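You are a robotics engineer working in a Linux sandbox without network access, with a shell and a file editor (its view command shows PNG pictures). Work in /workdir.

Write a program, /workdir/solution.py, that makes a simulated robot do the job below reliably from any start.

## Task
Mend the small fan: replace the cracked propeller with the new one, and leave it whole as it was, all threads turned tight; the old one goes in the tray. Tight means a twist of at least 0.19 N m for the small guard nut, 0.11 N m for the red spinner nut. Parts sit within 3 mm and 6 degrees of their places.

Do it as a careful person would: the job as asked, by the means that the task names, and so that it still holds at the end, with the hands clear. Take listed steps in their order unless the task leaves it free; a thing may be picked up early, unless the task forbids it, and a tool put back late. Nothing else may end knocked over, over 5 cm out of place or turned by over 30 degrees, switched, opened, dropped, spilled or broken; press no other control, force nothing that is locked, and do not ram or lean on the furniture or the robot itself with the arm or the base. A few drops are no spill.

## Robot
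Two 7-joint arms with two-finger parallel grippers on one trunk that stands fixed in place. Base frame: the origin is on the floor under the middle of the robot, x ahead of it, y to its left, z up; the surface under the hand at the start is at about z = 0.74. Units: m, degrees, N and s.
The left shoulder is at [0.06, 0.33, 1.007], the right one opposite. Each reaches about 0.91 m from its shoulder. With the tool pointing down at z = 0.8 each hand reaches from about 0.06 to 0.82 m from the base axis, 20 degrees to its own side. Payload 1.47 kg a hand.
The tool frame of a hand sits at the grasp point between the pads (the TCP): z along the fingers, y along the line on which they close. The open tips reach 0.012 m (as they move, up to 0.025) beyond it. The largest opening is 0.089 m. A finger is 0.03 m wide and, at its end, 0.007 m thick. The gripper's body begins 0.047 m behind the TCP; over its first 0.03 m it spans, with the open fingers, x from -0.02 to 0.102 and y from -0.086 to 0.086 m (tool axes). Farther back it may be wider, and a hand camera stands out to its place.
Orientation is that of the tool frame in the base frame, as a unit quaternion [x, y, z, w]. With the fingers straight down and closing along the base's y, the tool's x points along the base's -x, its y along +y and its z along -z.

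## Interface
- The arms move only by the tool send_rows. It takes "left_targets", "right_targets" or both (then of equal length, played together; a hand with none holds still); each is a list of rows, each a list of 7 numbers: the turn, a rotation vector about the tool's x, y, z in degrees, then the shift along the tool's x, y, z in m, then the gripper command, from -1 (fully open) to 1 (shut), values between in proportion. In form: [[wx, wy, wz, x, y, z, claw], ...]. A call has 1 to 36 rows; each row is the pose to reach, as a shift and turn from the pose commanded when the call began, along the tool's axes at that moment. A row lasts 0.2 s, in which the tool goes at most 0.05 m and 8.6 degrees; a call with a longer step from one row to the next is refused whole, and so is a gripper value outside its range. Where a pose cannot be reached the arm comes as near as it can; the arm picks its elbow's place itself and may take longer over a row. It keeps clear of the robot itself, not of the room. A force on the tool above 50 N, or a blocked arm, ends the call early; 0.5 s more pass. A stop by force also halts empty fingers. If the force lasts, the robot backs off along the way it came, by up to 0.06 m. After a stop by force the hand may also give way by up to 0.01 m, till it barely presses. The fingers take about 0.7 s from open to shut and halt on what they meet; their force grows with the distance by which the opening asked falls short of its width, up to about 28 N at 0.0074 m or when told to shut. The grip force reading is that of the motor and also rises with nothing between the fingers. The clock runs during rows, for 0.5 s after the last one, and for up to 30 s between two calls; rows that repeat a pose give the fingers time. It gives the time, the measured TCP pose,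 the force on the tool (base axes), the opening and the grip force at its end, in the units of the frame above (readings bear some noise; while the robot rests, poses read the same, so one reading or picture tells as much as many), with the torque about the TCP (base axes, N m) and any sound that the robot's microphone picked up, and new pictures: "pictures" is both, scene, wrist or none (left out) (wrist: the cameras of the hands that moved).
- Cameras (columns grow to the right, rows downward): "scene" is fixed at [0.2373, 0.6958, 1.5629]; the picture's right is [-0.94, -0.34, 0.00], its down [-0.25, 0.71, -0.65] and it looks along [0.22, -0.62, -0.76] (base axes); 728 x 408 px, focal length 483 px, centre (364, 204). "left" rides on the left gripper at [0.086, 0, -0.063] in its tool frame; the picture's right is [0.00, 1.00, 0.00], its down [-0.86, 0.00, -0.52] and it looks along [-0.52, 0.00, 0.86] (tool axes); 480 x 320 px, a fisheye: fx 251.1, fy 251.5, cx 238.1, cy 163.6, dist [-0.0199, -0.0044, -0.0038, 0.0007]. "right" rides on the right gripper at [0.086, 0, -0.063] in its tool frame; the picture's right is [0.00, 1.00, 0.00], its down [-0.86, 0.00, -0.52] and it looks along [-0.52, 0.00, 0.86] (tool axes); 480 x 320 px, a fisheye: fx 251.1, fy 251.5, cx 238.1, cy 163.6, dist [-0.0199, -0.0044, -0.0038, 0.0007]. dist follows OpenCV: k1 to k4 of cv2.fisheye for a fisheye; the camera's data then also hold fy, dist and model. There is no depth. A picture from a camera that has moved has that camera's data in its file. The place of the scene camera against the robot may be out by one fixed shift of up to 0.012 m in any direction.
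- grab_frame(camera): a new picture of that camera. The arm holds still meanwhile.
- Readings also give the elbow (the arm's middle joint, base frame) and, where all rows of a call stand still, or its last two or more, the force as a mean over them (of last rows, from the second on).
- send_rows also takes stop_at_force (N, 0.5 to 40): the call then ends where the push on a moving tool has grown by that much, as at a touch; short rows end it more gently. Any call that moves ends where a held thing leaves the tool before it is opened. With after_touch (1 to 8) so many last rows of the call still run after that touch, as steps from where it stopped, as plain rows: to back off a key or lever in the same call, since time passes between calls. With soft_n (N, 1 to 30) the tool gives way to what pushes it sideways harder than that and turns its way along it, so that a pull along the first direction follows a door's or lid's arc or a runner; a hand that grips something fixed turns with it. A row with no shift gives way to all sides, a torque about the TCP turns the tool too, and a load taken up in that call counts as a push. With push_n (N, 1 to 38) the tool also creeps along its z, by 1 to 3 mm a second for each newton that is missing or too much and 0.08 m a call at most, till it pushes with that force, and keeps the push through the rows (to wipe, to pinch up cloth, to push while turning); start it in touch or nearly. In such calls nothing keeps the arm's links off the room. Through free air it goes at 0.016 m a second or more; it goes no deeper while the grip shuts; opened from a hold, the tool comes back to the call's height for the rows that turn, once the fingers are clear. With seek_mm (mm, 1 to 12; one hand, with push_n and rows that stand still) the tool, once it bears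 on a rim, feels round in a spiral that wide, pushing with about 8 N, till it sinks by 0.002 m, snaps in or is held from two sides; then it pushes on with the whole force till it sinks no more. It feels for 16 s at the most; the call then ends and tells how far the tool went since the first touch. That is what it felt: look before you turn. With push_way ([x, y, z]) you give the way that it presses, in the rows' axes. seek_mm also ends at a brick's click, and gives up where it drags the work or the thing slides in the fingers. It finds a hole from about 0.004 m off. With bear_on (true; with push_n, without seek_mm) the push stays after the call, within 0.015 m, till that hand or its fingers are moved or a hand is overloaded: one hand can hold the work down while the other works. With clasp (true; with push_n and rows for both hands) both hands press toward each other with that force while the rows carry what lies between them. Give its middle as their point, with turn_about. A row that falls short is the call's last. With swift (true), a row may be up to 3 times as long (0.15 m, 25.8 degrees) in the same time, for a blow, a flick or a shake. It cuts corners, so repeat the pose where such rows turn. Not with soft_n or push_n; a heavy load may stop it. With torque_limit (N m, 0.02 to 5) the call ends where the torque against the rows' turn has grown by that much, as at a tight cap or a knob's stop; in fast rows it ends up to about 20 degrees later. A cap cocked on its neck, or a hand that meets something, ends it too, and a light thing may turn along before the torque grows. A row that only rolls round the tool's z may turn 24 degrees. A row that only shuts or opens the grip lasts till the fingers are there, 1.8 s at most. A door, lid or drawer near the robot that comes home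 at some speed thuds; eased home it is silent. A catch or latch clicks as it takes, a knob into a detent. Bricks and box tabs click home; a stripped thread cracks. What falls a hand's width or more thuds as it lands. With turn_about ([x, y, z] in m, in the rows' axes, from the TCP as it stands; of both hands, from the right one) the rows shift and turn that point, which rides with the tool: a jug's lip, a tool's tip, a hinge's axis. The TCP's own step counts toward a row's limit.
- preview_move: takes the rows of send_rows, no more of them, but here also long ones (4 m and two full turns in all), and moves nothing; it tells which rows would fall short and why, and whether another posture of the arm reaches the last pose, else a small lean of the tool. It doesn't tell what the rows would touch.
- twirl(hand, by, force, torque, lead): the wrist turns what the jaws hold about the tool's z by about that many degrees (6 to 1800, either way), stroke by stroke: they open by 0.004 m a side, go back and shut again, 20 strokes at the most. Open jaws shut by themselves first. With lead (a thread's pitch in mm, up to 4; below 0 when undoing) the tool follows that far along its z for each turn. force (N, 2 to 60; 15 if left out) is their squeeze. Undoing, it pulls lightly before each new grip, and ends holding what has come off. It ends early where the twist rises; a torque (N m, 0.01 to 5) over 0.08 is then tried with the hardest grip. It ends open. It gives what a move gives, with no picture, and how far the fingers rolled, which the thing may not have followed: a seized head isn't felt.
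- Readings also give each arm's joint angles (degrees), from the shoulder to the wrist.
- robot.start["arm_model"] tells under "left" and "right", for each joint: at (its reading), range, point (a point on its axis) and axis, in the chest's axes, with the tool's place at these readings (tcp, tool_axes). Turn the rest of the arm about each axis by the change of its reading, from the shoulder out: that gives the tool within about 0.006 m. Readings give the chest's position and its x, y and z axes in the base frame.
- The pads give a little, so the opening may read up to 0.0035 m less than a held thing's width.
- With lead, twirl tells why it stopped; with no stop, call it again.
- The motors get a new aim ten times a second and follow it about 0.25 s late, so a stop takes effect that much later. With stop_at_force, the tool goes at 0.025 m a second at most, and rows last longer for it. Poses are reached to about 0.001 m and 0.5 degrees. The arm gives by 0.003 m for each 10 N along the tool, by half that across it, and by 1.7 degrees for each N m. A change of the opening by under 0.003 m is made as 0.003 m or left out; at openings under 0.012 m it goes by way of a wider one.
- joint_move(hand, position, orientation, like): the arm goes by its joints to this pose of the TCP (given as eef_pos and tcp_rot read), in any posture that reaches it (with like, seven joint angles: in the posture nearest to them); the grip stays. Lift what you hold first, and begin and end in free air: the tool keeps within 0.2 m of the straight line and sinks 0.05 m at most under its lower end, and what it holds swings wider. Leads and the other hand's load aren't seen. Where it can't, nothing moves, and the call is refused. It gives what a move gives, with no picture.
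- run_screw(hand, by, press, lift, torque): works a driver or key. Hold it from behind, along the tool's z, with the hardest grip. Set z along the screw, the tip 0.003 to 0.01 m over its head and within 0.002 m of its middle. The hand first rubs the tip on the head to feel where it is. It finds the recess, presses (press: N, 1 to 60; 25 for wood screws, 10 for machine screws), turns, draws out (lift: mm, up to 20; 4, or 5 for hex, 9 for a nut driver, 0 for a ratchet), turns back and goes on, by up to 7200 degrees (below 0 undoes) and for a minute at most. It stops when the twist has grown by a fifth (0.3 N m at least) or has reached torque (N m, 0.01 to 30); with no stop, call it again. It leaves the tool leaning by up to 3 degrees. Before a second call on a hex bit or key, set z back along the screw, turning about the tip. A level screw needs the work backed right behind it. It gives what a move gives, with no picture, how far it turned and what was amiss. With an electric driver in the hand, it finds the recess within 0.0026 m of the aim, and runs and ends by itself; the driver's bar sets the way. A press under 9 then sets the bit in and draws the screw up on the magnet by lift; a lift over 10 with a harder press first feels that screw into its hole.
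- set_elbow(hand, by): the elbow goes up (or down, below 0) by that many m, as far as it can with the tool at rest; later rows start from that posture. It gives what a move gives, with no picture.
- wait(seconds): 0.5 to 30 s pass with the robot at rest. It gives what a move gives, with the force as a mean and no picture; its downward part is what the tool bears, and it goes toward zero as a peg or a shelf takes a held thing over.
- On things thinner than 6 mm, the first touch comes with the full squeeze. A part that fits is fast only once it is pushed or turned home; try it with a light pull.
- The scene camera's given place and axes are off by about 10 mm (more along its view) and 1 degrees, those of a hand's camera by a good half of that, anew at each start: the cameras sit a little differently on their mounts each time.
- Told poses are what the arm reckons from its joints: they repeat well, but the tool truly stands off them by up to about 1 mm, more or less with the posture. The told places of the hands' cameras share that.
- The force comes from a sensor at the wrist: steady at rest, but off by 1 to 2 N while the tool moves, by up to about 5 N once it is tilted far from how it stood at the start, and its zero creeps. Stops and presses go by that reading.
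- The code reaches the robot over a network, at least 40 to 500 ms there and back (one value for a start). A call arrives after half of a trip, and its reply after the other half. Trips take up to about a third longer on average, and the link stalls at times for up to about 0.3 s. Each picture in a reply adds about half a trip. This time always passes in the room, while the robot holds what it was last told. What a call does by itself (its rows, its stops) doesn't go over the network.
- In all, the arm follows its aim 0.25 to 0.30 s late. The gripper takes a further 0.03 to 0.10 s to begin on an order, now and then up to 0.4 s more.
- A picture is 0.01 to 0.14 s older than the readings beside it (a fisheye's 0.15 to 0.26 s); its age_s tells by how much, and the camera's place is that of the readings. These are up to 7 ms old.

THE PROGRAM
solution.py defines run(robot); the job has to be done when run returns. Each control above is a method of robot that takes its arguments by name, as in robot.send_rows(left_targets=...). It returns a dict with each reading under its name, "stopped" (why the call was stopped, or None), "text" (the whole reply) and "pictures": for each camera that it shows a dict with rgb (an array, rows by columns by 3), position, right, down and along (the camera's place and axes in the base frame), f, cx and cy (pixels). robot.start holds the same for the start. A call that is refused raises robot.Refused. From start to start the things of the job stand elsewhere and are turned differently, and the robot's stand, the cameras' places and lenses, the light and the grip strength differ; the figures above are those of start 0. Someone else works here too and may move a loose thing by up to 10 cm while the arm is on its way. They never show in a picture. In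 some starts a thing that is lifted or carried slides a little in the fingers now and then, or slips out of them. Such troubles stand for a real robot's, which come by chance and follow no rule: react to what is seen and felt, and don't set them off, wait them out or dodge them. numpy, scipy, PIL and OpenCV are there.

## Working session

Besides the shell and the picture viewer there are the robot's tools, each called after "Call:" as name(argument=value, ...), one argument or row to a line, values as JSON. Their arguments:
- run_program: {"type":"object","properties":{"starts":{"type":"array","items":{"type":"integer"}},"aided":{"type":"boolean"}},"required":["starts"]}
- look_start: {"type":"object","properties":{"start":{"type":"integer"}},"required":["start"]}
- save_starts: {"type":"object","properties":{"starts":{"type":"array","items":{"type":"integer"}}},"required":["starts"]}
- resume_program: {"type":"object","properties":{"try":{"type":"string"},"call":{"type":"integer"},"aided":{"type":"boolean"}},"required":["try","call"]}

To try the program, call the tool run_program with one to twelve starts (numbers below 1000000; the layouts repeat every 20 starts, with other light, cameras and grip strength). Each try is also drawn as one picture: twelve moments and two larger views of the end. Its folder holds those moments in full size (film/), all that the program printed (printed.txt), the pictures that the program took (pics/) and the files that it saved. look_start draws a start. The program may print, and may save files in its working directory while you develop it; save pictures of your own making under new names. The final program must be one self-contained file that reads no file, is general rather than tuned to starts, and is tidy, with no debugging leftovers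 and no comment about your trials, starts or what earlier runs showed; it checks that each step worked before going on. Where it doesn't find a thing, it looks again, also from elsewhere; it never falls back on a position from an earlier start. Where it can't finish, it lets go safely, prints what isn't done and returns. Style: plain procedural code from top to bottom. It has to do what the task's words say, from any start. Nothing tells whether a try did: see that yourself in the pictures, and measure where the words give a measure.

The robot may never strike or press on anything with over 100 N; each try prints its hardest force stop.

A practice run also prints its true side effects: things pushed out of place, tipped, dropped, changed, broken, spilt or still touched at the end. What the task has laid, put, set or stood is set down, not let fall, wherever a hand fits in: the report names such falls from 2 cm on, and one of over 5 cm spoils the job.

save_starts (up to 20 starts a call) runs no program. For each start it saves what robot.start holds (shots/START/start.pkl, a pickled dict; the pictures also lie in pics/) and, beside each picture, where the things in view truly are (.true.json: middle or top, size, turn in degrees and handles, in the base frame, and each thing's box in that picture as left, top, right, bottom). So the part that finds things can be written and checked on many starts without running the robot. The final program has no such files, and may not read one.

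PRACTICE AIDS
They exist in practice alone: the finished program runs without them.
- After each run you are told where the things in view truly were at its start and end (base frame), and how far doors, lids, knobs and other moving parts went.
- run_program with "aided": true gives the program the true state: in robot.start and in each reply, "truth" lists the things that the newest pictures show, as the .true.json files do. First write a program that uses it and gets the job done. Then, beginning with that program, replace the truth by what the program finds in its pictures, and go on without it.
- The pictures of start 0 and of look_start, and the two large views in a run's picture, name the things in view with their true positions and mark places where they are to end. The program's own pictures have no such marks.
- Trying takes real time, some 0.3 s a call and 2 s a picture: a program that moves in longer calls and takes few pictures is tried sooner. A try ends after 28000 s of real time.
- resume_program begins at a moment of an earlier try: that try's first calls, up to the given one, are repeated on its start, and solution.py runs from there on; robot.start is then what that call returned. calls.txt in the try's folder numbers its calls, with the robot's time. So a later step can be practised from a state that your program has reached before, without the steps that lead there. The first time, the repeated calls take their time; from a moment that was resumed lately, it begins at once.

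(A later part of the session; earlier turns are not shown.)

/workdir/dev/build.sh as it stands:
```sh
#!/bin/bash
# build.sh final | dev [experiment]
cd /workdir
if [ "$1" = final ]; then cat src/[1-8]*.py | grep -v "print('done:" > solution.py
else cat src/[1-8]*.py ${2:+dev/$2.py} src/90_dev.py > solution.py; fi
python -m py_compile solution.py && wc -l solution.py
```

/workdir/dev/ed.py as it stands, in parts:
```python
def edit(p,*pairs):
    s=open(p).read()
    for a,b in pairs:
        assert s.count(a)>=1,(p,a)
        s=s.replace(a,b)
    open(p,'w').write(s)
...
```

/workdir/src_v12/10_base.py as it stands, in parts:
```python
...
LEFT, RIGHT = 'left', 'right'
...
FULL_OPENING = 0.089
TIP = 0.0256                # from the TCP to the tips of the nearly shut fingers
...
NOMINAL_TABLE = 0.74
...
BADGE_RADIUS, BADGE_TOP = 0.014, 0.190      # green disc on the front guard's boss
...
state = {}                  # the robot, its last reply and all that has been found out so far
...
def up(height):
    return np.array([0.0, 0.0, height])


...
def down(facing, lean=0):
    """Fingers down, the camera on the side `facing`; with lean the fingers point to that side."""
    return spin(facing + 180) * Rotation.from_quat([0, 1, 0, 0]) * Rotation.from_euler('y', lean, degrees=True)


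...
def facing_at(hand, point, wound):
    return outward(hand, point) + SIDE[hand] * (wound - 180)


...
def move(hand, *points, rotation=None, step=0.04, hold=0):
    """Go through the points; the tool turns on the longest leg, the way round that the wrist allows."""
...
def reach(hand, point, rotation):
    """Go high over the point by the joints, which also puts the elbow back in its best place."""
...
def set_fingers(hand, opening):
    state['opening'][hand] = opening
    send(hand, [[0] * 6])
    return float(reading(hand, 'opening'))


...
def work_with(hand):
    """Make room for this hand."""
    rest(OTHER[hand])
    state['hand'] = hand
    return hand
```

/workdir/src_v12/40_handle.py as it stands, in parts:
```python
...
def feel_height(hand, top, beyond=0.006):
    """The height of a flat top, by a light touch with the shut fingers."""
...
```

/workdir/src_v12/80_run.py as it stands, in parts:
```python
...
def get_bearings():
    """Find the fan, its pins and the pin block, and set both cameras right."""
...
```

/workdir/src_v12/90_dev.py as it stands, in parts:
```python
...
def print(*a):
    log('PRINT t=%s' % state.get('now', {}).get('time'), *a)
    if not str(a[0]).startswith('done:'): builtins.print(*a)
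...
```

View /workdir/runs/056_start710/film.png

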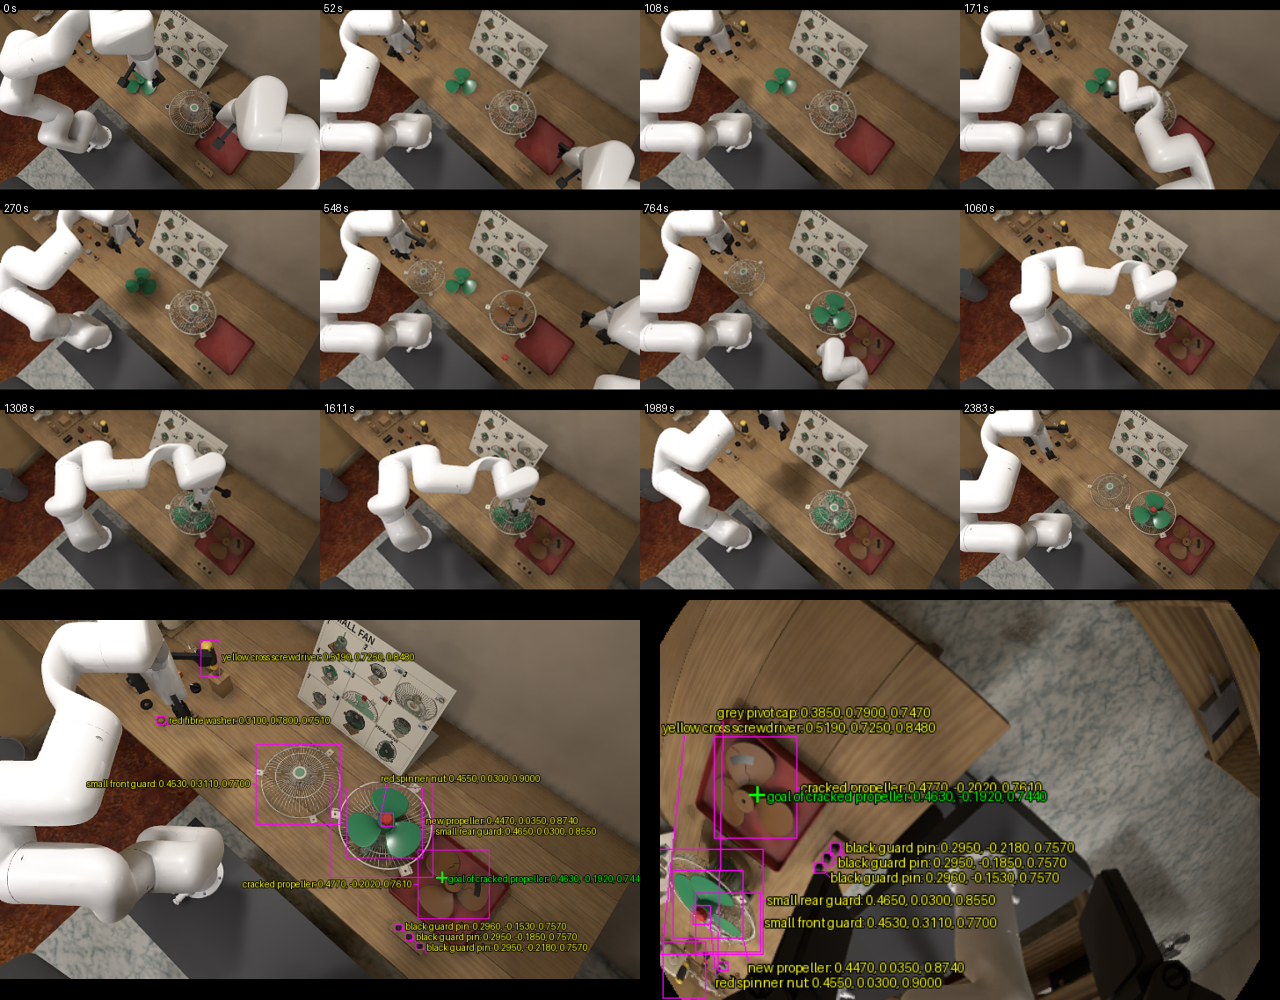

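```bash
cd /workdir; ls runs/056_start710 runs/056_start710/pics | head -150 | tr '\n' ' '; echo; cat runs/056_start710/printed.txt; grep -n "twirl" runs/056_start710/calls.txt; sed -n 1,120p src/30_find.py
```

```text
runs/056_start710: calls.txt film film.png pics printed.txt solution.py  runs/056_start710/pics: 000_left.json 000_left.png 000_right.json 000_right.png 000_scene.json 000_scene.png 004_right.json 004_right.png 006_right.json 006_right.png 009_right.json 009_right.png 011_right.json 011_right.png 014_right.json 014_right.png 016_right.json 016_right.png 019_right.json 019_right.png 021_right.json 021_right.png 024_right.json 024_right.png 026_right.json 026_right.png 037_right.json 037_right.png 041_right.json 041_right.png 046_left.json 046_left.png 049_left.json 049_left.png 051_left.json 051_left.png 054_left.json 054_left.png 056_left.json 056_left.png 059_left.json 059_left.png 061_left.json 061_left.png 064_left.json 064_left.png 077_right.json 077_right.png 089_right.json 089_right.png 098_right.json 098_right.png 1000_left.json 1000_left.png 1002_left.json 1002_left.png 1004_left.json 1004_left.png 1007_left.json 1007_left.png 1009_left.json 1009_left.png 1011_left.json 1011_left.png 1014_left.json 1014_left.png 1016_left.json 1016_left.png 1019_left.json 1019_left.png 1021_left.json 1021_left.png 1023_left.json 1023_left.png 1025_left.json 1025_left.png 105_right.json 105_right.png 116_right.json 116_right.png 129_right.json 129_right.png 135_right.json 135_right.png 145_right.json 145_right.png 159_right.json 159_right.png 164_left.json 164_left.png 167_left.json 167_left.png 169_left.json 169_left.png 190_right.json 190_right.png 192_right.json 192_right.png 216_right.json 216_right.png 219_right.json 219_right.png 238_right.json 238_right.png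 242_right.json 242_right.png 268_left.json 268_left.png 271_left.json 271_left.png 278_left.json 278_left.png 301_right.json 301_right.png 306_right.json 306_right.png 340_left.json 340_left.png 344_left.json 344_left.png 355_left.json 355_left.png 379_left.json 379_left.png 400_left.json 400_left.png 421_right.json 421_right.png 426_left.json 426_left.png 428_left.json 428_left.png 430_left.json 430_left.png 432_left.json 432_left.png 434_left.json 434_left.png 436_left.json 436_left.png 439_left.json 
the front guard is not down in its seat; trying again
the front guard is not down in its seat; trying again
the front guard is not down in its seat; trying again
the front guard is not down in its seat; trying again
the front guard is not down in its seat; trying again
Stopped: too many tries have failed. Not done: fit the front guard; press the guard pins home.
165:165 413.8 s twirl
166:166 489.4 s twirl
167:167 520.6 s twirl
215:215 650.1 s twirl
274:274 845.0 s twirl
275:275 906.9 s twirl
276:276 940.7 s twirl
# ---------------------------------------------------------------- the fan and the cameras

def badge_scores(picture, tops):
    """How much each place looks like the badge: a plain, pale green disc in a white ring."""
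    circle = unit(np.arange(0, 360, 30))
    disc, ring = (tops[..., None, :] + radius * circle for radius in (0.008, BADGE_RADIUS + 0.004))
    white = (np.abs(sample(picture, 'green', ring) + 0.08) < 0.2) & (sample(picture, 'warm', ring) < 0.5)
    plain = np.ptp(sample(picture, 'pale', disc), axis=-1) < 0.15
    return contrast(picture, ('pale', BADGE_MARK[1]), tops, 0.004).clip(0) * white.mean(-1) ** 2 * plain


def find_fan(hand):
    """Roughly, the green badge on the front guard: the place on which two pictures agree."""
    z = state['table'] + BADGE_TOP
    tops = grid(np.array([0.52, -0.02, z]), 0.24, 0.003)
    pictures = [prepare(side, state['robot'].start['pictures'][side]) for side in (LEFT, RIGHT)]
    scores = [badge_scores(picture, tops) for picture in pictures]
    for x, y, wound in ((0.50, -0.12, 60), (0.48, 0.05, 45), (0.52, -0.10, 130), (0.40, -0.22, 40)):
        spot = np.array([x, y, z + 0.18])
        travel(hand, spot, down(facing_at(hand, spot, wound)), hold=2)
        scores.append(badge_scores(look(hand), tops))
        agreed = np.sort([cv2.dilate(score, np.ones((7, 7))) for score in scores], 0)[-2]
        seen = np.where(agreed > 0.17, scores[-1], 0)
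        if seen.max() > 0.17:
            return best_cell(tops, seen)
    raise Trouble('the fan was not found')


def balance_colours(hand, pictures, badge):
    """Take out the camera's colour cast, going by the white ring round the badge where that has no glare."""
    ring = badge + (BADGE_RADIUS + 0.003) * unit(np.arange(0, 360, 15))
    green, warm, dark = (np.array([sample(picture, measure, ring) for picture in pictures])
                         for measure in ('green', 'warm', 'dark'))
    matt = dark >= np.nanmedian(dark)
    green, warm = np.median(green[matt]), np.median(warm[matt])
    state['gains'][hand] *= WHITE / (1 + (warm - green) / 3 + np.array([0, green, -warm]))


def calibrate(hand, badge):
    """Work out how the hand's camera really sits, from views of the badge and one touch on it."""
    views = []

    def adjust(height=None):
        def misses(x):
            errors = [project(picture, x[6:], x[:6]) - pixel for picture, pixel in views]
            felt = (x[8] - badge[2]) / 0.02 if height is None else (x[8] - height) / 0.0001
            return np.r_[np.ravel(errors) / 0.4, x[:3] / 0.005, x[3:6] / 0.01, felt]
        fit = least_squares(misses, np.r_[state['mount'][hand], badge], loss='soft_l1', f_scale=2, x_scale=0.001)
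        state['mount'][hand] = fit.x[:6]
        return fit.x[6:], np.median(np.abs(fit.fun[:2 * len(views)])) * 0.4

    for wound, lean, offset in ((60, 0, [0, 0, 0.05]), (60, 0, [0.065, 0.06, 0.05]), (120, 0, [0.06, -0.06, 0.05]),
                                (180, 0, [0, 0, 0.05]), (180, 20, [0.06, 0, 0.12]), (240, 0, [0.06, 0.06, 0.05]),
                                (300, 0, [0.06, -0.06, 0.05]), (300, 0, [0, 0, 0.05])):
        rotation = down(facing_at(hand, badge, wound), lean)
        picture = view_from(hand, badge, rotation, offset, height=0.23)
        top = find_round(picture, BADGE_MARK, badge, 0.025)
        if top is not None:
            views.append((picture, project(picture, top)))
    if len(views) < 5:
        raise Trouble(f'the {hand} camera does not see the fan well enough')
    badge, _ = adjust()
    set_fingers(hand, 0)
    move(hand, badge + up(TIP + 0.012))
    if not touch(hand, badge[2] + TIP - 0.018):
        raise Trouble('the front guard was not felt where it was seen')
    height = place(hand)[2] - TIP
    shift(hand, up(0.04), step=0.02)
    badge, _ = adjust(height)
    for number, (picture, pixel) in enumerate(views):
        top = find_round(picture, BADGE_MARK, badge, 0.004)
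        if top is not None:
            views[number] = picture, project(picture, top)
    badge, error = adjust(height)
    if error > 1.5:
        raise Trouble(f'the views of the {hand} camera do not agree')
    state['fan'][hand] = badge - up(BADGE_TOP)
    state['table'] = badge[2] - BADGE_TOP
    pictures = [picture for picture, _ in views]
    balance_colours(hand, pictures, badge)
    return pictures


def pin_bearings(pictures, fan):
    """Where the three black pins stand round the fan."""
    angles = np.arange(0, 120, 0.5)[:, None] + THIRDS
    tops = fan + PIN_CIRCLE * unit(angles) + up(TAB_TOP + PIN_HEAD)
    scores = np.zeros(len(angles))
    for picture in pictures:
        for pin in range(3):
            scores += contrast(picture, ('dark', [(0, PIN_RADIUS)]), tops[:, pin], 0.004).clip(0)
    return wrap(angles[scores.argmax(), 0], 120) + THIRDS


# ---------------------------------------------------------------- things in a picture

def room(pictures, cells, overhang=0.016):
    """For each cell, the distance to the nearest thing on the table, or to `overhang` beyond its near edge."""
    seen = np.zeros(cells.shape[:2], bool)
    taken = np.zeros(cells.shape[:2], bool)
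    for picture in pictures:
        green, warm, dark = (table_view(picture, measure, cells) for measure in ('green', 'warm', 'dark'))
        wood = (green < -0.1) & (green > -0.5) & (warm > 0.3)
        if wood.sum() > 100:
            shade = np.nan_to_num(dark - np.median(dark[wood])).astype(np.float32)
            sharp = shade - cv2.morphologyEx(shade, cv2.MORPH_OPEN, np.ones((17, 17), np.uint8)) > 0.3
            sharp &= cv2.morphologyEx(cv2.medianBlur(shade, 3), cv2.MORPH_GRADIENT, np.ones((3, 3), np.uint8)) > 0.25
            other = (warm < np.median(warm[wood]) - 0.22) | (green < np.median(green[wood]) - 0.22)
            seen |= ~np.isnan(green)
            taken |= ~np.isnan(green) & (sharp | other)
    free = seen & (cv2.morphologyEx(taken.astype(np.uint8), cv2.MORPH_OPEN, np.ones((2, 2), np.uint8)) == 0)
    pitch = apart(cells[0, 0], cells[0, 1])
    edge = np.argmax(free.sum(1) > 0.7 * seen.sum(1) + 10)
    free[max(0, edge - round(overhang / pitch)):edge + 2] = free[edge + 2]
    framed = np.pad(free, 1).astype(np.uint8)
    return cv2.distanceTransform(framed, cv2.DIST_L2, cv2.DIST_MASK_PRECISE)[1:-1, 1:-1] * pitch


def find_tray(picture, around):
    """The tray's middle, its turn and its half sides, or None."""
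```

```bash
cd /workdir && dev/build.sh dev
```

```text
1940 solution.py
```

Call:
run_program(
  starts=[710],
  aided=true,
)

```text
start 710: the program ran to its end; ended at 2494 s after 1002 calls; force stops 0; side effects: none; picture: runs/057_start710/film.png
truly, at the start (base frame, m): new propeller middle [0.436, 0.39, 0.757], turned 157.0 degrees; small front guard middle [0.465, 0.03, 0.9], turned -90.0 degrees; small rear guard middle [0.465, 0.03, 0.855], turned -90.0 degrees; small guard nut middle [0.455, 0.03, 0.842], turned -90.0 degrees; black guard pin middle [0.582, 0.03, 0.876], turned -90.0 degrees; black guard pin middle [0.391, 0.14, 0.876], turned -90.0 degrees; black guard pin middle [0.391, -0.08, 0.876], turned -90.0 degrees; cracked propeller middle [0.455, 0.02, 0.874], turned -90.0 degrees; guard scrap top [0.463, -0.192, 0.744], turned -91.0 degrees
truly, at the end (base frame, m): new propeller middle [0.447, 0.036, 0.874], turned 146.0 degrees; small front guard middle [0.465, 0.03, 0.9], turned -90.0 degrees; small rear guard middle [0.465, 0.03, 0.855], turned -90.0 degrees; small guard nut middle [0.455, 0.03, 0.842], turned -90.0 degrees; red spinner nut middle [0.455, 0.03, 0.9], turned 88.0 degrees; black guard pin middle [0.295, -0.154, 0.757], turned -146.0 degrees; black guard pin middle [0.295, -0.185, 0.757], turned -122.0 degrees; black guard pin middle [0.294, -0.217, 0.757], turned -59.0 degrees; cracked propeller middle [0.48, -0.185, 0.761], turned 54.0 degrees; guard scrap top [0.463, -0.192, 0.744], turned -91.0 degrees; yellow cross screwdriver middle [0.519, 0.725, 0.848], turned 83.0 degrees; rubber cord bush middle [0.385, 0.72, 0.755], turned -90.0 degrees; red fibre washer middle [0.31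, 0.78, 0.751], turned -90.0 degrees; grey pivot cap middle [0.385, 0.79, 0.747], turned -90.0 degrees
the held thing slipped out; trying again
the front guard is not down in its seat; trying again
the held thing slipped out; trying again
the front guard is not down in its seat; trying again
the front guard is not down in its seat; trying again
the front guard is not down in its seat; trying again
the front guard is not down in its seat; trying again
Stopped: too many tries have failed. Not done: fit the front guard; press the guard pins home.
```

```bash
cd /workdir && cp dev/final_056.py solution.py; grep PRINT runs/057_start710/log.txt | cut -c1-160 | head -40; grep "calibrate/touch\|calibrate/move" runs/057_start710/log.txt | cut -c1-220;  grep -n "fit_guard" runs/057_start710/log.txt | cut -c1-200 | head -70
```

```text
PRINT t=135.9 the held thing slipped out; trying again
PRINT t=165.9 done: upright pin [0.0083, 0.0052, 0.0118] -5.013500213623047 -6.405200004577637
PRINT t=189.2 done: turning spot 0.13 [-0.138, -0.472, 0.008] 36.3259
PRINT t=222.4 done: search pin 1.5272 [0.3033, -0.1513, 0.7602]
PRINT t=222.4 done: grab -0.0072 right 45.0 [0.2988, 0.2988, -0.9063]
PRINT t=279.8 done: lie 985 1.5261 [0.0035, 0.0063] [0.32, -0.4444, 0.7468]
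PRINT t=324.8 done: lie 1013 1.5325 [0.0037, 0.0062] [0.3197, -0.4393, 0.7468]
PRINT t=838.8 done: tape [0.5057, -0.1379, 0.7582]
PRINT t=1168.8 done: spinner proud by 0.0001
PRINT t=1199.9 done: guard lies at [-0.1191, 0.5499, 0.0616]
PRINT t=1251.5 done: guard proud by 0.0016
PRINT t=1284.3 done: guard proud by 0.0018
PRINT t=1317.0 done: guard proud by 0.0018
PRINT t=1317.0 the front guard is not down in its seat; trying again
PRINT t=1363.7 done: search front guard 0.9123 [0.4561, 0.0295, 0.9272]
PRINT t=1408.4 done: grab -0.0002 left -60.0098 [-0.0262, -0.0262, -0.9993]
PRINT t=1434.5 the held thing slipped out; trying again
PRINT t=1475.7 done: search front guard 0.9368 [0.2671, 0.2935, 0.7972]
PRINT t=1503.5 done: grab 0.0111 left -69.0066 [0.0, 0.0262, -0.9997]
PRINT t=1573.6 done: guard lies at [-0.014, 0.2859, 0.0615]
PRINT t=1620.3 done: guard proud by 0.0018
PRINT t=1652.9 done: guard proud by 0.0018
PRINT t=1685.5 done: guard proud by 0.0017
PRINT t=1685.5 the front guard is not down in its seat; trying again
PRINT t=1730.6 done: search front guard 0.9183 [0.4501, 0.0325, 0.9322]
PRINT t=1775.3 done: grab -0.0002 left -60.0385 [0.0262, -0.0785, -0.9966]
PRINT t=1841.0 done: guard lies at [-0.0131, 0.2832, 0.0617]
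PRINT t=1887.9 done: guard proud by 0.0017
PRINT t=1919.9 done: guard proud by 0.0019
PRINT t=1952.5 done: guard proud by 0.0017
PRINT t=1952.5 the front guard is not down in its seat; trying again
PRINT t=1999.5 done: search front guard 0.9204 [0.4501, 0.0325, 0.9322]
PRINT t=2043.9 done: grab -0.0002 left -60.0385 [0.0262, -0.0785, -0.9966]
PRINT t=2109.9 done: guard lies at [-0.0136, 0.2844, 0.0617]
PRINT t=2156.2 done: guard proud by 0.0019
PRINT t=2188.5 done: guard proud by 0.002
PRINT t=2221.2 done: guard proud by 0.0017
PRINT t=2221.2 the front guard is not down in its seat; trying again
PRINT t=2265.2 done: search front guard 0.9237 [0.4501, 0.0325, 0.9322]
PRINT t=2310.0 done: grab -0.0002 left -59.8329 [0.1045, -0.0261, -0.9942]
#23 t38.9 R get_bearings/calibrate/move  p [0.4552, 0.029, 0.9663] fac -77.5 tilt 0.3 F [0.0, -0.3, 0.0] Tz 0.0 w 0.0 J 69 14 -29 114 
#24 t41.6 R get_bearings/calibrate/touch/shift  p [0.4555, 0.0298, 0.9544] fac -77.5 tilt 0.2 F [-0.2, -0.4, 0.9] Tz 0.01 w 0.0 J 68 14 -29 114 ['stopped in row 9 (right hand): TOUCH']
#52 t100.1 L get_bearings/calibrate/move  p [0.4539, 0.0301, 0.9679] fac 82.7 tilt 0.1 F [-0.2, 0.6, 0.4] Tz 0.01 w 0.0 J -69 -23 97 101 
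#53 t103.1 L get_bearings/calibrate/touch/shift  p [0.4536, 0.0299, 0.9528] fac 82.7 tilt 0.1 F [-0.3, 0.5, 0.7] Tz -0.01 w 0.0 J -70 -24 98 100 ['stopped in row 11 (left hand): TOUCH']
378:#369 t1170.2 R fit_guard/work_with/rest/reach/move  p [0.4553, 0.0289, 1.0463] fac 71.6 tilt 0.8 F [0.8, -0.2, 0.0] Tz 0.0 w 0.0 J 21 11 23 -26 
379:#370 t1173.3 R fit_guard/work_with/rest/reach joint_move p [0.3007, -0.5299, 1.0878] fac -10.7 tilt 0.3 F [0.6, 0.1, 0.3] Tz 0.0 w 0.0 J -39 -32 0 -28 
380:#371 t1175.9 L fit_guard/locate_guard/views_round/set_fingers  p [0.2997, 0.5302, 1.0877] fac 104.1 tilt 0.1 F [0.2, 0.5, 0.9] Tz 0.0 w 0.0887 J -39 -32 0 64 
381:#372 t1178.4 L fit_guard/locate_guard/views_round/reach joint_move p [0.3737, 0.6121, 1.0473] fac 41.9 tilt 0.3 F [0.4, 0.3, 0.7] Tz 0.02 w 0.0887 J -40 -10 -1 0 
382:#373 pic p061 left fit_guard/locate_guard/views_round/look
383:#374 t1182.9 L fit_guard/locate_guard/sight/view_from/travel/move  p [0.3401, 0.5715, 0.987] fac -60.1 tilt 0.2 F [0.6, 0.7, 0.3] Tz 0.02 w 0.0887 J -26 -20 -12 -96 
384:#375 t1186.3 L fit_guard/locate_guard/sight/view_from/travel/move  p [0.3386, 0.5705, 0.9378] fac -59.9 tilt 0.2 F [0.5, 0.5, 0.6] Tz 0.01 w 0.0887 J -26 -18 -13 -96 
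385:#376 pic p062 left fit_guard/locate_guard/sight/view_from/look
386:#377 t1188.6 L fit_guard/feel_height/set_fingers  p [0.3386, 0.5705, 0.9378] fac -59.9 tilt 0.2 F [0.7, 0.2, 0.8] Tz 0.01 w 0.0 J -26 -18 -13 -96 
387:#378 t1191.8 L fit_guard/feel_height/move  p [0.3346, 0.5795, 0.8817] fac -59.9 tilt 0.1 F [0.6, 0.4, 0.5] Tz 0.01 w 0.0 J -26 -12 -15 -98 
388:#379 t1196.6 L fit_guard/feel_height/lower/shift  p [0.3355, 0.58, 0.8284] fac -60.0 tilt 0.1 F [0.5, 0.5, 0.5] Tz 0.02 w 0.0 J -25 -4 -16 -100 
389:#380 t1198.5 L fit_guard/feel_height/lower/shift  p [0.3347, 0.5795, 0.8244] fac -59.9 tilt 0.2 F [-0.4, -0.2, 2.3] Tz 0.01 w 0.0 J -25 -4 -16 -100 ['stopped in row 5 (left hand): TOUCH']
390:#381 t1199.9 L fit_guard/feel_height/shift  p [0.3354, 0.579, 0.854] fac -60.0 tilt 0.2 F [0.3, 0.2, 0.8] Tz 0.01 w 0.0 J -26 -8 -16 -99 
392:#382 t1201.4 L fit_guard/pick/set_fingers  p [0.3356, 0.5791, 0.8542] fac -59.9 tilt 0.2 F [0.5, 0.3, 0.5] Tz 0.01 w 0.0503 J -26 -8 -16 -99 
393:#383 t1203.4 L fit_guard/pick/reach/move  p [0.3359, 0.5794, 1.0467] fac -59.8 tilt 0.1 F [0.6, 0.2, 0.5] Tz 0.01 w 0.0503 J -25 -21 -14 -96 
394:#384 t1204.8 L fit_guard/pick/reach joint_move p [0.3353, 0.5791, 1.0469] fac -60.3 tilt 0.0 F [0.3, 0.5, 0.3] Tz 0.01 w 0.0503 J -40 -21 -1 -101 
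395:#385 t1206.2 L fit_guard/pick/sight/view_from/travel/move  p [0.3244, 0.5969, 0.9873] fac -60.3 tilt 0.1 F [-0.1, -0.1, 0.6] Tz 0.01 w 0.0503 J -40 -18 -4 -104 
396:#386 t1212.6 L fit_guard/pick/sight/view_from/travel/move  p [0.3253, 0.5966, 0.8586] fac -59.9 tilt 0.2 F [0.5, 0.4, 0.5] Tz 0.01 w 0.0503 J -39 -8 -6 -104 
397:#387 pic p063 left fit_guard/pick/sight/view_from/look
398:#388 t1215.6 L fit_guard/pick/move  p [0.3364, 0.5782, 0.8392] fac -60.3 tilt 0.4 F [0.2, 0.1, 0.7] Tz 0.02 w 0.0503 J -37 -6 -4 -101 
399:#389 t1218.3 L fit_guard/pick/grip/lower/shift  p [0.3366, 0.5783, 0.8154] fac -60.3 tilt 0.4 F [0.4, 0.2, 0.5] Tz 0.02 w 0.0503 J -37 -2 -4 -101 
400:#390 t1219.8 L fit_guard/pick/grip/lower/shift  p [0.3357, 0.5786, 0.8097] fac -60.3 tilt 0.4 F [0.3, 0.3, 0.2] Tz 0.01 w 0.0503 J -37 -1 -4 -101 
401:#391 t1221.7 L fit_guard/pick/grip/set_fingers  p [0.336, 0.5788, 0.8112] fac -60.3 tilt 0.4 F [-1.0, -0.6, 8.5] Tz 0.12 w 0.0394 J -37 -2 -4 -101 
402:#392 t1223.8 L fit_guard/lift/shift  p [0.3355, 0.5788, 0.8503] fac -60.3 tilt 0.4 F [0.2, 0.2, -1.1] Tz 0.01 w 0.0394 J -37 -8 -4 -101 
403:#393 t1229.9 L fit_guard/seat_guard/carry/travel/move  p [0.4351, 0.1176, 1.0057] fac -60.3 tilt 0.4 F [0.4, 0.5, -1.1] Tz 0.01 w 0.0394 J -21 -13 46 -39 
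404:#394 t1231.5 L fit_guard/seat_guard/carry/travel/move  p [0.4548, 0.03, 1.0052] fac -60.1 tilt 0.5 F [0.2, 0.4, -1.5] Tz 0.01 w 0.0394 J -16 6 56 -18 
405:#395 t1234.0 L fit_guard/seat_guard/carry/travel/move  p [0.453, 0.029, 0.9654] fac -59.6 tilt 0.1 F [0.2, 0.0, -1.5] Tz 0.01 w 0.0394 J -18 9 59 -15 
406:#396 t1235.5 L fit_guard/seat_guard/move  p [0.4541, 0.0304, 0.9565] fac -60.1 tilt 0.1 F [0.5, 0.6, -1.1] Tz 0.01 w 0.0394 J -18 10 58 -15 
407:#397 t1237.5 L fit_guard/seat_guard/lower/shift  p [0.4538, 0.0302, 0.9448] fac -60.1 tilt 0.1 F [0.5, 0.0, -1.0] Tz 0.01 w 0.0394 J -17 11 58 -15 
408:#398 t1239.5 L fit_guard/seat_guard/lower/shift  p [0.4538, 0.0295, 0.9413] fac -60.0 tilt 0.3 F [0.7, 0.3, -0.4] Tz 0.05 w 0.0394 J -17 11 58 -14 ['stopped in row 5 (left hand): TOUCH']
409:#399 t1241.3 L fit_guard/seat_guard/let_go/set_fingers  p [0.4539, 0.0296, 0.9413] fac -60.0 tilt 0.2 F [0.7, 0.6, 0.4] Tz 0.01 w 0.05 J -17 11 58 -14 
410:#400 t1242.8 L fit_guard/seat_guard/let_go/shift  p [0.4534, 0.0297, 0.9763] fac -60.0 tilt 0.2 F [1.1, 0.2, -0.1] Tz 0.01 w 0.05 J -18 8 58 -17 
411:#401 t1244.5 L fit_guard/feel_height/set_fingers  p [0.4534, 0.0295, 0.9761] fac -60.0 tilt 0.2 F [0.6, 0.3, 0.1] Tz 0.01 w 0.0 J -18 8 58 -17 
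412:#402 t1245.8 L fit_guard/feel_height/move  p [0.4546, 0.0298, 0.976] fac -60.0 tilt 0.3 F [0.3, 0.1, 0.5] Tz 0.01 w 0.0 J -18 8 58 -17 
413:#403 t1248.2 L fit_guard/feel_height/lower/shift  p [0.4537, 0.0293, 0.958] fac -60.0 tilt 0.3 F [0.0, 0.4, 0.5] Tz 0.01 w 0.0 J -17 9 58 -16 
414:#404 t1250.1 L fit_guard/feel_height/lower/shift  p [0.4538, 0.029, 0.9544] fac -60.0 tilt 0.3 F [0.1, 0.3, 0.7] Tz 0.01 w 0.0 J -17 10 58 -15 ['stopped in row 5 (left hand): TOUCH']
415:#405 t1251.5 L fit_guard/feel_height/shift  p [0.4543, 0.0302, 0.985] fac -60.0 tilt 0.2 F [0.7, 0.3, 0.1] Tz 0.01 w 0.0 J -18 7 58 -17 
417:#406 t1253.1 L fit_guard/pick/set_fingers  p [0.4543, 0.03, 0.9848] fac -60.0 tilt 0.2 F [0.5, 0.2, 0.2] Tz 0.01 w 0.0496 J -18 7 58 -17 
418:#407 t1254.5 L fit_guard/pick/reach/move  p [0.4544, 0.0294, 1.047] fac -59.9 tilt 0.3 F [0.3, 0.5, 0.5] Tz 0.01 w 0.0496 J -18 5 58 -19 
419:#408 t1256.6 L fit_guard/pick/reach joint_move p [0.4545, 0.0289, 1.0475] fac -60.0 tilt 0.3 F [0.2, 0.1, 0.2] Tz 0.0 w 0.0496 J 22 3 15 -21 
420:#409 t1258.3 L fit_guard/pick/sight/view_from/travel/move  p [0.4442, 0.0475, 0.9886] fac -60.0 tilt 0.2 F [0.3, 0.2, 0.7] Tz 0.02 w 0.0496 J 21 0 15 -23 
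421:#410 pic p064 left fit_guard/pick/sight/view_from/look
422:#411 t1260.3 L fit_guard/pick/move  p [0.4539, 0.0278, 0.969] fac -60.1 tilt 0.1 F [0.0, 0.4, 0.7] Tz 0.01 w 0.0496 J 22 5 16 -21 
423:#412 t1263.2 L fit_guard/pick/grip/lower/shift  p [0.454, 0.0289, 0.945] fac -60.1 tilt 0.1 F [0.1, 0.2, 0.6] Tz 0.0 w 0.0496 J 22 6 16 -21 
424:#413 t1264.5 L fit_guard/pick/grip/lower/shift  p [0.4541, 0.0286, 0.9406] fac -60.1 tilt 0.1 F [0.5, 0.2, 0.4] Tz 0.01 w 0.0496 J 22 6 16 -21 
425:#414 t1266.1 L fit_guard/pick/grip/set_fingers  p [0.4543, 0.0288, 0.9414] fac -60.1 tilt 0.1 F [0.5, 2.0, 3.6] Tz -0.05 w 0.0394 J 22 6 16 -21 
426:#415 t1267.6 L fit_guard/seat_guard/carry/travel/move  p [0.4538, 0.0297, 0.9634] fac -60.1 tilt 0.1 F [0.1, 0.4, -0.6] Tz 0.01 w 0.0394 J 21 5 16 -21 
427:#416 t1269.0 L fit_guard/seat_guard/move  p [0.4543, 0.0293, 0.9585] fac -60.1 tilt 0.1 F [0.4, 0.2, -0.9] Tz 0.0 w 0.0394 J 21 5 16 -21 
428:#417 t1271.0 L fit_guard/seat_guard/lower/shift  p [0.4542, 0.0294, 0.9441] fac -60.1 tilt 0.1 F [0.2, 0.6, -1.2] Tz 0.01 w 0.0394 J 21 6 16 -21 
429:#418 t1273.0 L fit_guard/seat_guard/lower/shift  p [0.4544, 0.0291, 0.9414] fac -60.1 tilt 0.1 F [-0.1, 0.3, 0.4] Tz 0.05 w 0.0394 J 21 6 16 -21 ['stopped in row 6 (left hand): TOUCH']
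430:#419 t1274.4 L fit_guard/seat_guard/let_go/set_fingers  p [0.4544, 0.0291, 0.9414] fac -60.1 tilt 0.1 F [0.1, 0.3, 0.2] Tz 0.0 w 0.05 J 21 6 16 -21 
431:#420 t1275.9 L fit_guard/seat_guard/let_go/shift  p [0.4535, 0.0293, 0.9766] fac -60.1 tilt 0.1 F [0.4, 0.1, 0.3] Tz 0.0 w 0.05 J 21 4 16 -21 
432:#421 t1277.5 L fit_guard/feel_height/set_fingers  p [0.4535, 0.0293, 0.9764] fac -60.1 tilt 0.1 F [0.2, 0.3, 0.3] Tz 0.0 w 0.0 J 21 4 16 -21 
433:#422 t1278.7 L fit_guard/feel_height/move  p [0.455, 0.0293, 0.9759] fac -60.1 tilt 0.1 F [0.4, 0.4, 0.5] Tz 0.0 w 0.0 J 21 4 16 -21 
434:#423 t1281.1 L fit_guard/feel_height/lower/shift  p [0.4532, 0.029, 0.9584] fac -60.1 tilt 0.1 F [0.2, 0.2, 0.7] Tz 0.01 w 0.0 J 21 5 16 -21 
435:#424 t1283.0 L fit_guard/feel_height/lower/shift  p [0.4545, 0.0301, 0.9546] fac -60.1 tilt 0.1 F [0.1, 0.0, 0.3] Tz 0.01 w 0.0 J 21 5 16 -21 ['stopped in row 5 (left hand): TOUCH']
436:#425 t1284.3 L fit_guard/feel_height/shift  p [0.4544, 0.0296, 0.9844] fac -60.1 tilt 0.1 F [0.2, 0.2, 0.0] Tz 0.01 w 0.0 J 21 4 16 -21 
438:#426 t1285.9 L fit_guard/pick/set_fingers  p [0.4544, 0.0295, 0.9842] fac -60.1 tilt 0.1 F [0.4, 0.1, 0.1] Tz 0.0 w 0.05 J 21 4 16 -21 
439:#427 t1287.2 L fit_guard/pick/reach/move  p [0.4544, 0.0298, 1.047] fac -60.1 tilt 0.1 F [0.3, 0.3, 0.3] Tz 0.01 w 0.05 J 21 3 16 -22 
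440:#428 t1288.4 L fit_guard/pick/reach joint_move p [0.4546, 0.0297, 1.0472] fac -60.1 tilt 0.1 F [0.0, 0.5, 1.0] Tz 0.01 w 0.0503 J 21 3 16 -22 
441:#429 t1290.1 L fit_guard/pick/sight/view_from/travel/move  p [0.4434, 0.047, 0.9896] fac -60.0 tilt 0.2 F [0.4, 0.3, 0.4] Tz 0.01 w 0.05 J 20 0 15 -23 
442:#430 pic p065 left fit_guard/pick/sight/view_from/look
443:#431 t1292.1 L fit_guard/pick/move  p [0.4539, 0.0277, 0.9687] fac -60.1 tilt 0.1 F [0.2, 0.3, 0.9] Tz 0.01 w 0.05 J 21 5 16 -21 
444:#432 t1294.9 L fit_guard/pick/grip/lower/shift  p [0.4547, 0.0294, 0.9446] fac -60.0 tilt 0.2 F [0.4, 0.5, 0.4] Tz 0.01 w 0.05 J 21 6 16 -21 
445:#433 t1296.4 L fit_guard/pick/grip/lower/shift  p [0.4539, 0.0288, 0.9409] fac -60.1 tilt 0.2 F [0.4, 0.6, 0.5] Tz 0.01 w 0.05 J 21 6 16 -21 
446:#434 t1298.5 L fit_guard/pick/grip/set_fingers  p [0.454, 0.0288, 0.9413] fac -60.1 tilt 0.1 F [0.4, 0.5, 0.8] Tz -0.04 w 0.0394 J 21 6 16 -21 
447:#435 t1300.1 L fit_guard/seat_guard/carry/travel/move  p [0.4537, 0.0298, 0.9647] fac -60.0 tilt 0.3 F [0.0, 0.6, -0.6] Tz 0.02 w 0.0394 J 21 5 16 -21 
448:#436 t1301.5 L fit_guard/seat_guard/move  p [0.4541, 0.0292, 0.9572] fac -60.0 tilt 0.1 F [0.1, 0.3, -0.8] Tz 0.01 w 0.0394 J 21 5 16 -21 
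449:#437 t1303.6 L fit_guard/seat_guard/lower/shift  p [0.4539, 0.0294, 0.9444] fac -60.0 tilt 0.1 F [0.2, 0.2, -0.8] Tz 0.02 w 0.0394 J 21 6 16 -21 
450:#438 t1305.6 L fit_guard/seat_guard/lower/shift  p [0.4544, 0.029, 0.9414] fac -60.0 tilt 0.1 F [0.3, 0.3, 0.2] Tz 0.06 w 0.0394 J 21 6 16 -21 ['stopped in row 5 (left hand): TOUCH']
```

```bash
cd /workdir && cat > dev/st1.py <<'E'
import re,glob,numpy as np
rows=[]
for f in sorted(glob.glob('/workdir/runs/*/log.txt')):
    t=open(f).read()
    m=re.findall(r' ([LR]) get_bearings/calibrate/touch/shift  p \[(.*?), (.*?), (.*?)\].*?F \[.*?, .*?, (.*?)\].*?J (\S+) (\S+) (\S+) (\S+) .*?row (\d+)',t)
    if len(m)!=2: continue
    pr=[float(x) for x in re.findall(r'guard proud by (\S+)',t)]
    sp=[float(x) for x in re.findall(r'spinner proud by (\S+)',t)]
    rows.append((f.split('/')[3],float(m[0][3]),float(m[1][3]),m[0][4],m[1][4],m[1][5:9],m[0][9],m[1][9],pr[:3],sp[:1]))
R=np.array([r[1] for r in rows]);L=np.array([r[2] for r in rows])
print(len(rows),'R',np.percentile(R,[0,5,25,50,75,95,100]),'L',np.percentile(L,[0,5,25,50,75,95,100]))
p=np.array([r[8][0] for r in rows if r[8]]); print('proud',len(p),np.percentile(p,[0,5,25,50,75,95,100]))
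s=np.array([r[9][0] for r in rows if r[9]]); print('spinner',len(s),np.percentile(s,[0,5,25,50,75,95,100]))
seen=set()
for r in rows:
    k=r[0].split('start')[1]
    if (abs(r[1]-np.median(R))>.0008 or abs(r[2]-np.median(L))>.0008 or (r[8] and abs(r[8][0])>.0008)) and k not in seen: print(*r); seen.add(k)
E
python dev/st1.py
```

```text
98 R [0.9522   0.95397  0.9543   0.9544   0.9546   0.955015 0.9554  ] L [0.9528   0.953885 0.954325 0.9546   0.954875 0.9552   0.9555  ]
proud 82 [-0.0014 -0.0003 -0.0001 -0.      0.0001  0.0003  0.0072]
spinner 83 [-0.0003  0.      0.0001  0.0002  0.0004  0.0005  0.001 ]
025_start40 0.9552 0.9542 1.6 0.6 ('13', '22', '38', '129') 10 10 [] []
025_start42 0.9551 0.9555 0.5 0.5 ('2', '18', '27', '126') 9 9 [] []
026_start60 0.9545 0.9547 0.8 0.8 ('13', '22', '37', '129') 9 10 [0.0066, 0.0066] [0.0001]
026_start63 0.9553 0.9538 1.1 0.6 ('-69', '-25', '97', '100') 10 10 [0.0003] [0.0001]
028_start101 0.9554 0.9548 0.5 0.6 ('-1', '16', '39', '127') 8 10 [-0.0] [0.0002]
028_start102 0.9522 0.9549 1.0 0.5 ('2', '18', '27', '126') 10 10 [-0.0004] [0.0007]
028_start105 0.9548 0.9538 0.4 0.6 ('12', '23', '22', '126') 9 10 [-0.0002] [0.0001]
036_start205 0.954 0.9554 1.0 0.3 ('12', '23', '22', '125') 10 10 [-0.0002] [0.0003]
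040_start210 0.9543 0.955 0.6 0.4 ('-72', '-24', '99', '100') 10 8 [-0.0014] [-0.0]
041_start217 0.9547 0.9537 0.8 0.6 ('-1', '16', '39', '128') 9 10 [-0.0001] [0.0001]
041_start223 0.9534 0.9544 0.7 0.2 ('-70', '-25', '98', '100') 10 10 [-0.0003] [0.0004]
044_start310 0.9554 0.9546 1.1 0.3 ('-70', '-25', '98', '100') 11 9 [-0.0004] [0.0002]
048_start412 0.9542 0.9536 0.4 0.3 ('21', '28', '18', '125') 9 11 [-0.0] [0.0005]
048_start508 0.9533 0.9547 1.0 1.1 ('11', '23', '23', '126') 10 10 [-0.0] [0.0004]
052_start219 0.9546 0.9549 0.7 0.5 ('12', '21', '30', '127') 10 11 [0.0072, 0.0004] [0.0001]
057_start710 0.9544 0.9528 0.9 0.7 ('-70', '-24', '98', '100') 9 11 [0.0016, 0.0018, 0.0018] [0.0001]
```

```bash
cd /workdir && python - <<'E'
import sys; sys.path.insert(0,'dev')
from ed import edit
edit('src/30_find.py',
("""    set_fingers(hand, 0)
    move(hand, badge + up(TIP + 0.012))
""","""    rotation = down(facing_at(hand, badge, 180))
    set_fingers(hand, 0)
    reach(hand, badge, rotation)
    move(hand, badge + up(TIP + 0.012), rotation=rotation)
"""),
('''from views of the badge and one touch on it."""''','''from views of the badge and one touch on it.

    The touch is made in the arm's usual posture, since the told height changes a little with the posture.
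    """'''))
E
cat > dev/x15.py <<'E'

def experiment(robot):
    state.clear()
    state.update(robot=robot, now=robot.start, hand=RIGHT, table=NOMINAL_TABLE, fan={}, at={}, failed=[], decoys=[],
                 fitted=False, opening={LEFT: FULL_OPENING, RIGHT: FULL_OPENING},
                 mount={LEFT: np.zeros(6), RIGHT: np.zeros(6)}, gains={LEFT: np.ones(3), RIGHT: np.ones(3)})
    get_bearings()
    out = []
    for hand, facing in ((LEFT, state['lugs'][0] + 300), (RIGHT, facing_at(RIGHT, state['fan'][RIGHT], 150))):
        seat = state['fan'][work_with(hand)] + up(BADGE_TOP)
        reach(hand, seat, down(facing))
        move(hand, seat + up(0.07), rotation=down(facing))
        out += [feel_height(hand, seat) - seat[2] for _ in range(2)]
    print('again', np.round(out, 4), state['fan'][LEFT].round(4), state['fan'][RIGHT].round(4))
E
dev/build.sh dev x15
```

```text
1959 solution.py
```

Call:
run_program(
  starts=[710,210,102,707],
  aided=true,
)

```text
start 710: the program ran to its end; ended at 162 s after 85 calls; force stops 0; side effects: none; picture: runs/058_start710/film.png
truly, at the start (base frame, m): new propeller middle [0.436, 0.39, 0.757], turned 157.0 degrees; small front guard middle [0.465, 0.03, 0.9], turned -90.0 degrees; small rear guard middle [0.465, 0.03, 0.855], turned -90.0 degrees; small guard nut middle [0.455, 0.03, 0.842], turned -90.0 degrees; black guard pin middle [0.582, 0.03, 0.876], turned -90.0 degrees; black guard pin middle [0.391, 0.14, 0.876], turned -90.0 degrees; black guard pin middle [0.391, -0.08, 0.876], turned -90.0 degrees; cracked propeller middle [0.455, 0.02, 0.874], turned -90.0 degrees; guard scrap top [0.463, -0.192, 0.744], turned -91.0 degrees
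truly, at the end (base frame, m): new propeller middle [0.436, 0.39, 0.757], turned 157.0 degrees; small front guard middle [0.465, 0.03, 0.9], turned -90.0 degrees; small rear guard middle [0.465, 0.03, 0.855], turned -90.0 degrees; small guard nut middle [0.455, 0.03, 0.842], turned -90.0 degrees; red spinner nut middle [0.455, 0.03, 0.9], turned -90.0 degrees; black guard pin middle [0.582, 0.03, 0.876], turned -90.0 degrees; black guard pin middle [0.391, 0.14, 0.876], turned -90.0 degrees; black guard pin middle [0.391, -0.08, 0.876], turned -90.0 degrees; cracked propeller middle [0.455, 0.02, 0.874], turned -90.0 degrees; tray middle [0.463, -0.192, 0.755], turned -91.0 degrees; yellow cross screwdriver middle [0.519, 0.725, 0.848], turned 83.0 degrees; rubber cord bush middle [0.385, 0.72, 0.755], turned -90.0 degrees; red fibre washer middle [0.31, 0.78, 0.751], turned -90.0 degrees; leaflet middle [0.745, 0.304, 0.873], turned -92.0 degrees
again [-0.0001 -0.0002 -0.     -0.0002] [0.4541 0.0294 0.7391] [0.4554 0.0291 0.7389]

start 210: the program ran to its end; ended at 143 s after 85 calls; force stops 0; side effects: none; picture: runs/058_start210/film.png
truly, at the start (base frame, m): new propeller middle [0.436, 0.39, 0.757], turned 157.0 degrees; small front guard middle [0.465, 0.03, 0.9], turned -90.0 degrees; small rear guard middle [0.465, 0.03, 0.855], turned -90.0 degrees; small guard nut middle [0.455, 0.03, 0.842], turned -90.0 degrees; red spinner nut middle [0.455, 0.03, 0.9], turned -90.0 degrees; black guard pin middle [0.582, 0.03, 0.876], turned -90.0 degrees; black guard pin middle [0.391, 0.14, 0.876], turned -90.0 degrees; black guard pin middle [0.392, -0.08, 0.876], turned -90.0 degrees; cracked propeller middle [0.455, 0.02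, 0.874], turned -90.0 degrees; guard scrap top [0.463, -0.192, 0.744], turned -91.0 degrees
truly, at the end (base frame, m): new propeller middle [0.436, 0.39, 0.757], turned 157.0 degrees; small front guard middle [0.465, 0.03, 0.9], turned -90.0 degrees; small rear guard middle [0.465, 0.03, 0.855], turned -90.0 degrees; small guard nut middle [0.455, 0.03, 0.842], turned -90.0 degrees; red spinner nut middle [0.455, 0.03, 0.9], turned -90.0 degrees; black guard pin middle [0.582, 0.03, 0.876], turned -90.0 degrees; black guard pin middle [0.391, 0.14, 0.876], turned -90.0 degrees; black guard pin middle [0.392, -0.08, 0.876], turned -90.0 degrees; cracked propeller middle [0.455, 0.02, 0.874], turned -90.0 degrees; tray middle [0.463, -0.192, 0.755], turned -91.0 degrees; yellow cross screwdriver middle [0.519, 0.725, 0.848], turned 83.0 degrees; leaflet middle [0.744, 0.304, 0.873], turned -92.0 degrees
again [-0.     -0.0001 -0.0001  0.    ] [0.4556 0.03   0.7377] [0.4556 0.0294 0.7387]

start 102: the program ran to its end; ended at 140 s after 84 calls; force stops 0; side effects: none; picture: runs/058_start102/film.png
truly, at the start (base frame, m): new propeller middle [0.535, 0.351, 0.757], turned -134.0 degrees; small front guard middle [0.565, 0.08, 0.9], turned -90.0 degrees; small rear guard middle [0.565, 0.08, 0.855], turned -90.0 degrees; red spinner nut middle [0.555, 0.08, 0.9], turned -90.0 degrees; black guard pin middle [0.682, 0.08, 0.876], turned -90.0 degrees; black guard pin middle [0.491, 0.19, 0.876], turned -90.0 degrees; black guard pin middle [0.491, -0.03, 0.876], turned -90.0 degrees; cracked propeller middle [0.555, 0.07, 0.874], turned -90.0 degrees; guard scrap top [0.639, -0.14, 0.744], turned -97.0 degrees
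truly, at the end (base frame, m): new propeller middle [0.535, 0.351, 0.757], turned -134.0 degrees; small front guard middle [0.565, 0.08, 0.9], turned -90.0 degrees; small rear guard middle [0.565, 0.08, 0.855], turned -90.0 degrees; small guard nut middle [0.555, 0.08, 0.842], turned -90.0 degrees; red spinner nut middle [0.555, 0.08, 0.9], turned -90.0 degrees; black guard pin middle [0.682, 0.08, 0.876], turned -90.0 degrees; black guard pin middle [0.492, 0.19, 0.876], turned -90.0 degrees; black guard pin middle [0.491, -0.03, 0.876], turned -90.0 degrees; cracked propeller middle [0.555, 0.07, 0.874], turned -90.0 degrees; guard scrap top [0.639, -0.14, 0.744], turned -97.0 degrees; tray middle [0.639, -0.14, 0.755], turned -97.0 degrees; leaflet middle [0.885, 0.309, 0.873], turned -90.0 degrees; rubber cord bush middle [0.485, 0.77, 0.755], turned -90.0 degrees
again [ 0.0001 -0.0001  0.      0.    ] [0.5542 0.0797 0.739 ] [0.5543 0.0787 0.737 ]

start 707: the program ran to its end; ended at 128 s after 83 calls; force stops 0; side effects: none; picture: runs/058_start707/film.png
truly, at the start (base frame, m): new propeller middle [0.532, 0.327, 0.757], turned -2.0 degrees; small front guard middle [0.615, 0.03, 0.9], turned -90.0 degrees; small rear guard middle [0.615, 0.03, 0.855], turned -90.0 degrees; small guard nut middle [0.605, 0.03, 0.842], turned -90.0 degrees; red spinner nut middle [0.605, 0.03, 0.9], turned -90.0 degrees; black guard pin middle [0.732, 0.03, 0.876], turned -90.0 degrees; black guard pin middle [0.541, 0.14, 0.876], turned -90.0 degrees; black guard pin middle [0.541, -0.08, 0.876], turned -90.0 degrees; cracked propeller middle [0.605, 0.02, 0.874], turned -90.0 degrees; guard scrap top [0.666, -0.316, 0.744], turned -116.0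 degrees
truly, at the end (base frame, m): new propeller middle [0.532, 0.327, 0.757], turned -2.0 degrees; small front guard middle [0.615, 0.03, 0.9], turned -90.0 degrees; small rear guard middle [0.615, 0.03, 0.855], turned -90.0 degrees; small guard nut middle [0.605, 0.03, 0.842], turned -90.0 degrees; red spinner nut middle [0.605, 0.03, 0.9], turned -90.0 degrees; black guard pin middle [0.732, 0.03, 0.876], turned -90.0 degrees; black guard pin middle [0.541, 0.14, 0.876], turned -90.0 degrees; black guard pin middle [0.541, -0.08, 0.876], turned -90.0 degrees; cracked propeller middle [0.605, 0.02, 0.874], turned -90.0 degrees; guard scrap top [0.666, -0.316, 0.744], turned -116.0 degrees; leaflet middle [0.902, 0.113, 0.873], turned -88.0 degrees; tray middle [0.666, -0.316, 0.755], turned -116.0 degrees; rubber cord bush middle [0.535, 0.72, 0.755], turned -90.0 degrees; red fibre washer middle [0.46, 0.78, 0.751], turned -90.0 degrees
again [-0.     -0.      0.0001 -0.    ] [0.6039 0.0296 0.7393] [0.6041 0.0301 0.7392]
```

```bash
cd /workdir && rm -rf src_v13 && cp -r src src_v13 && dev/build.sh final && python dev/lint.py && cp solution.py dev/final_059.py && md5sum solution.py
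```

```text
1887 solution.py
unused ['run']
long []
no doc []
aac5b4b13136dbbfc5d5ef598c8d76c6  solution.py
```

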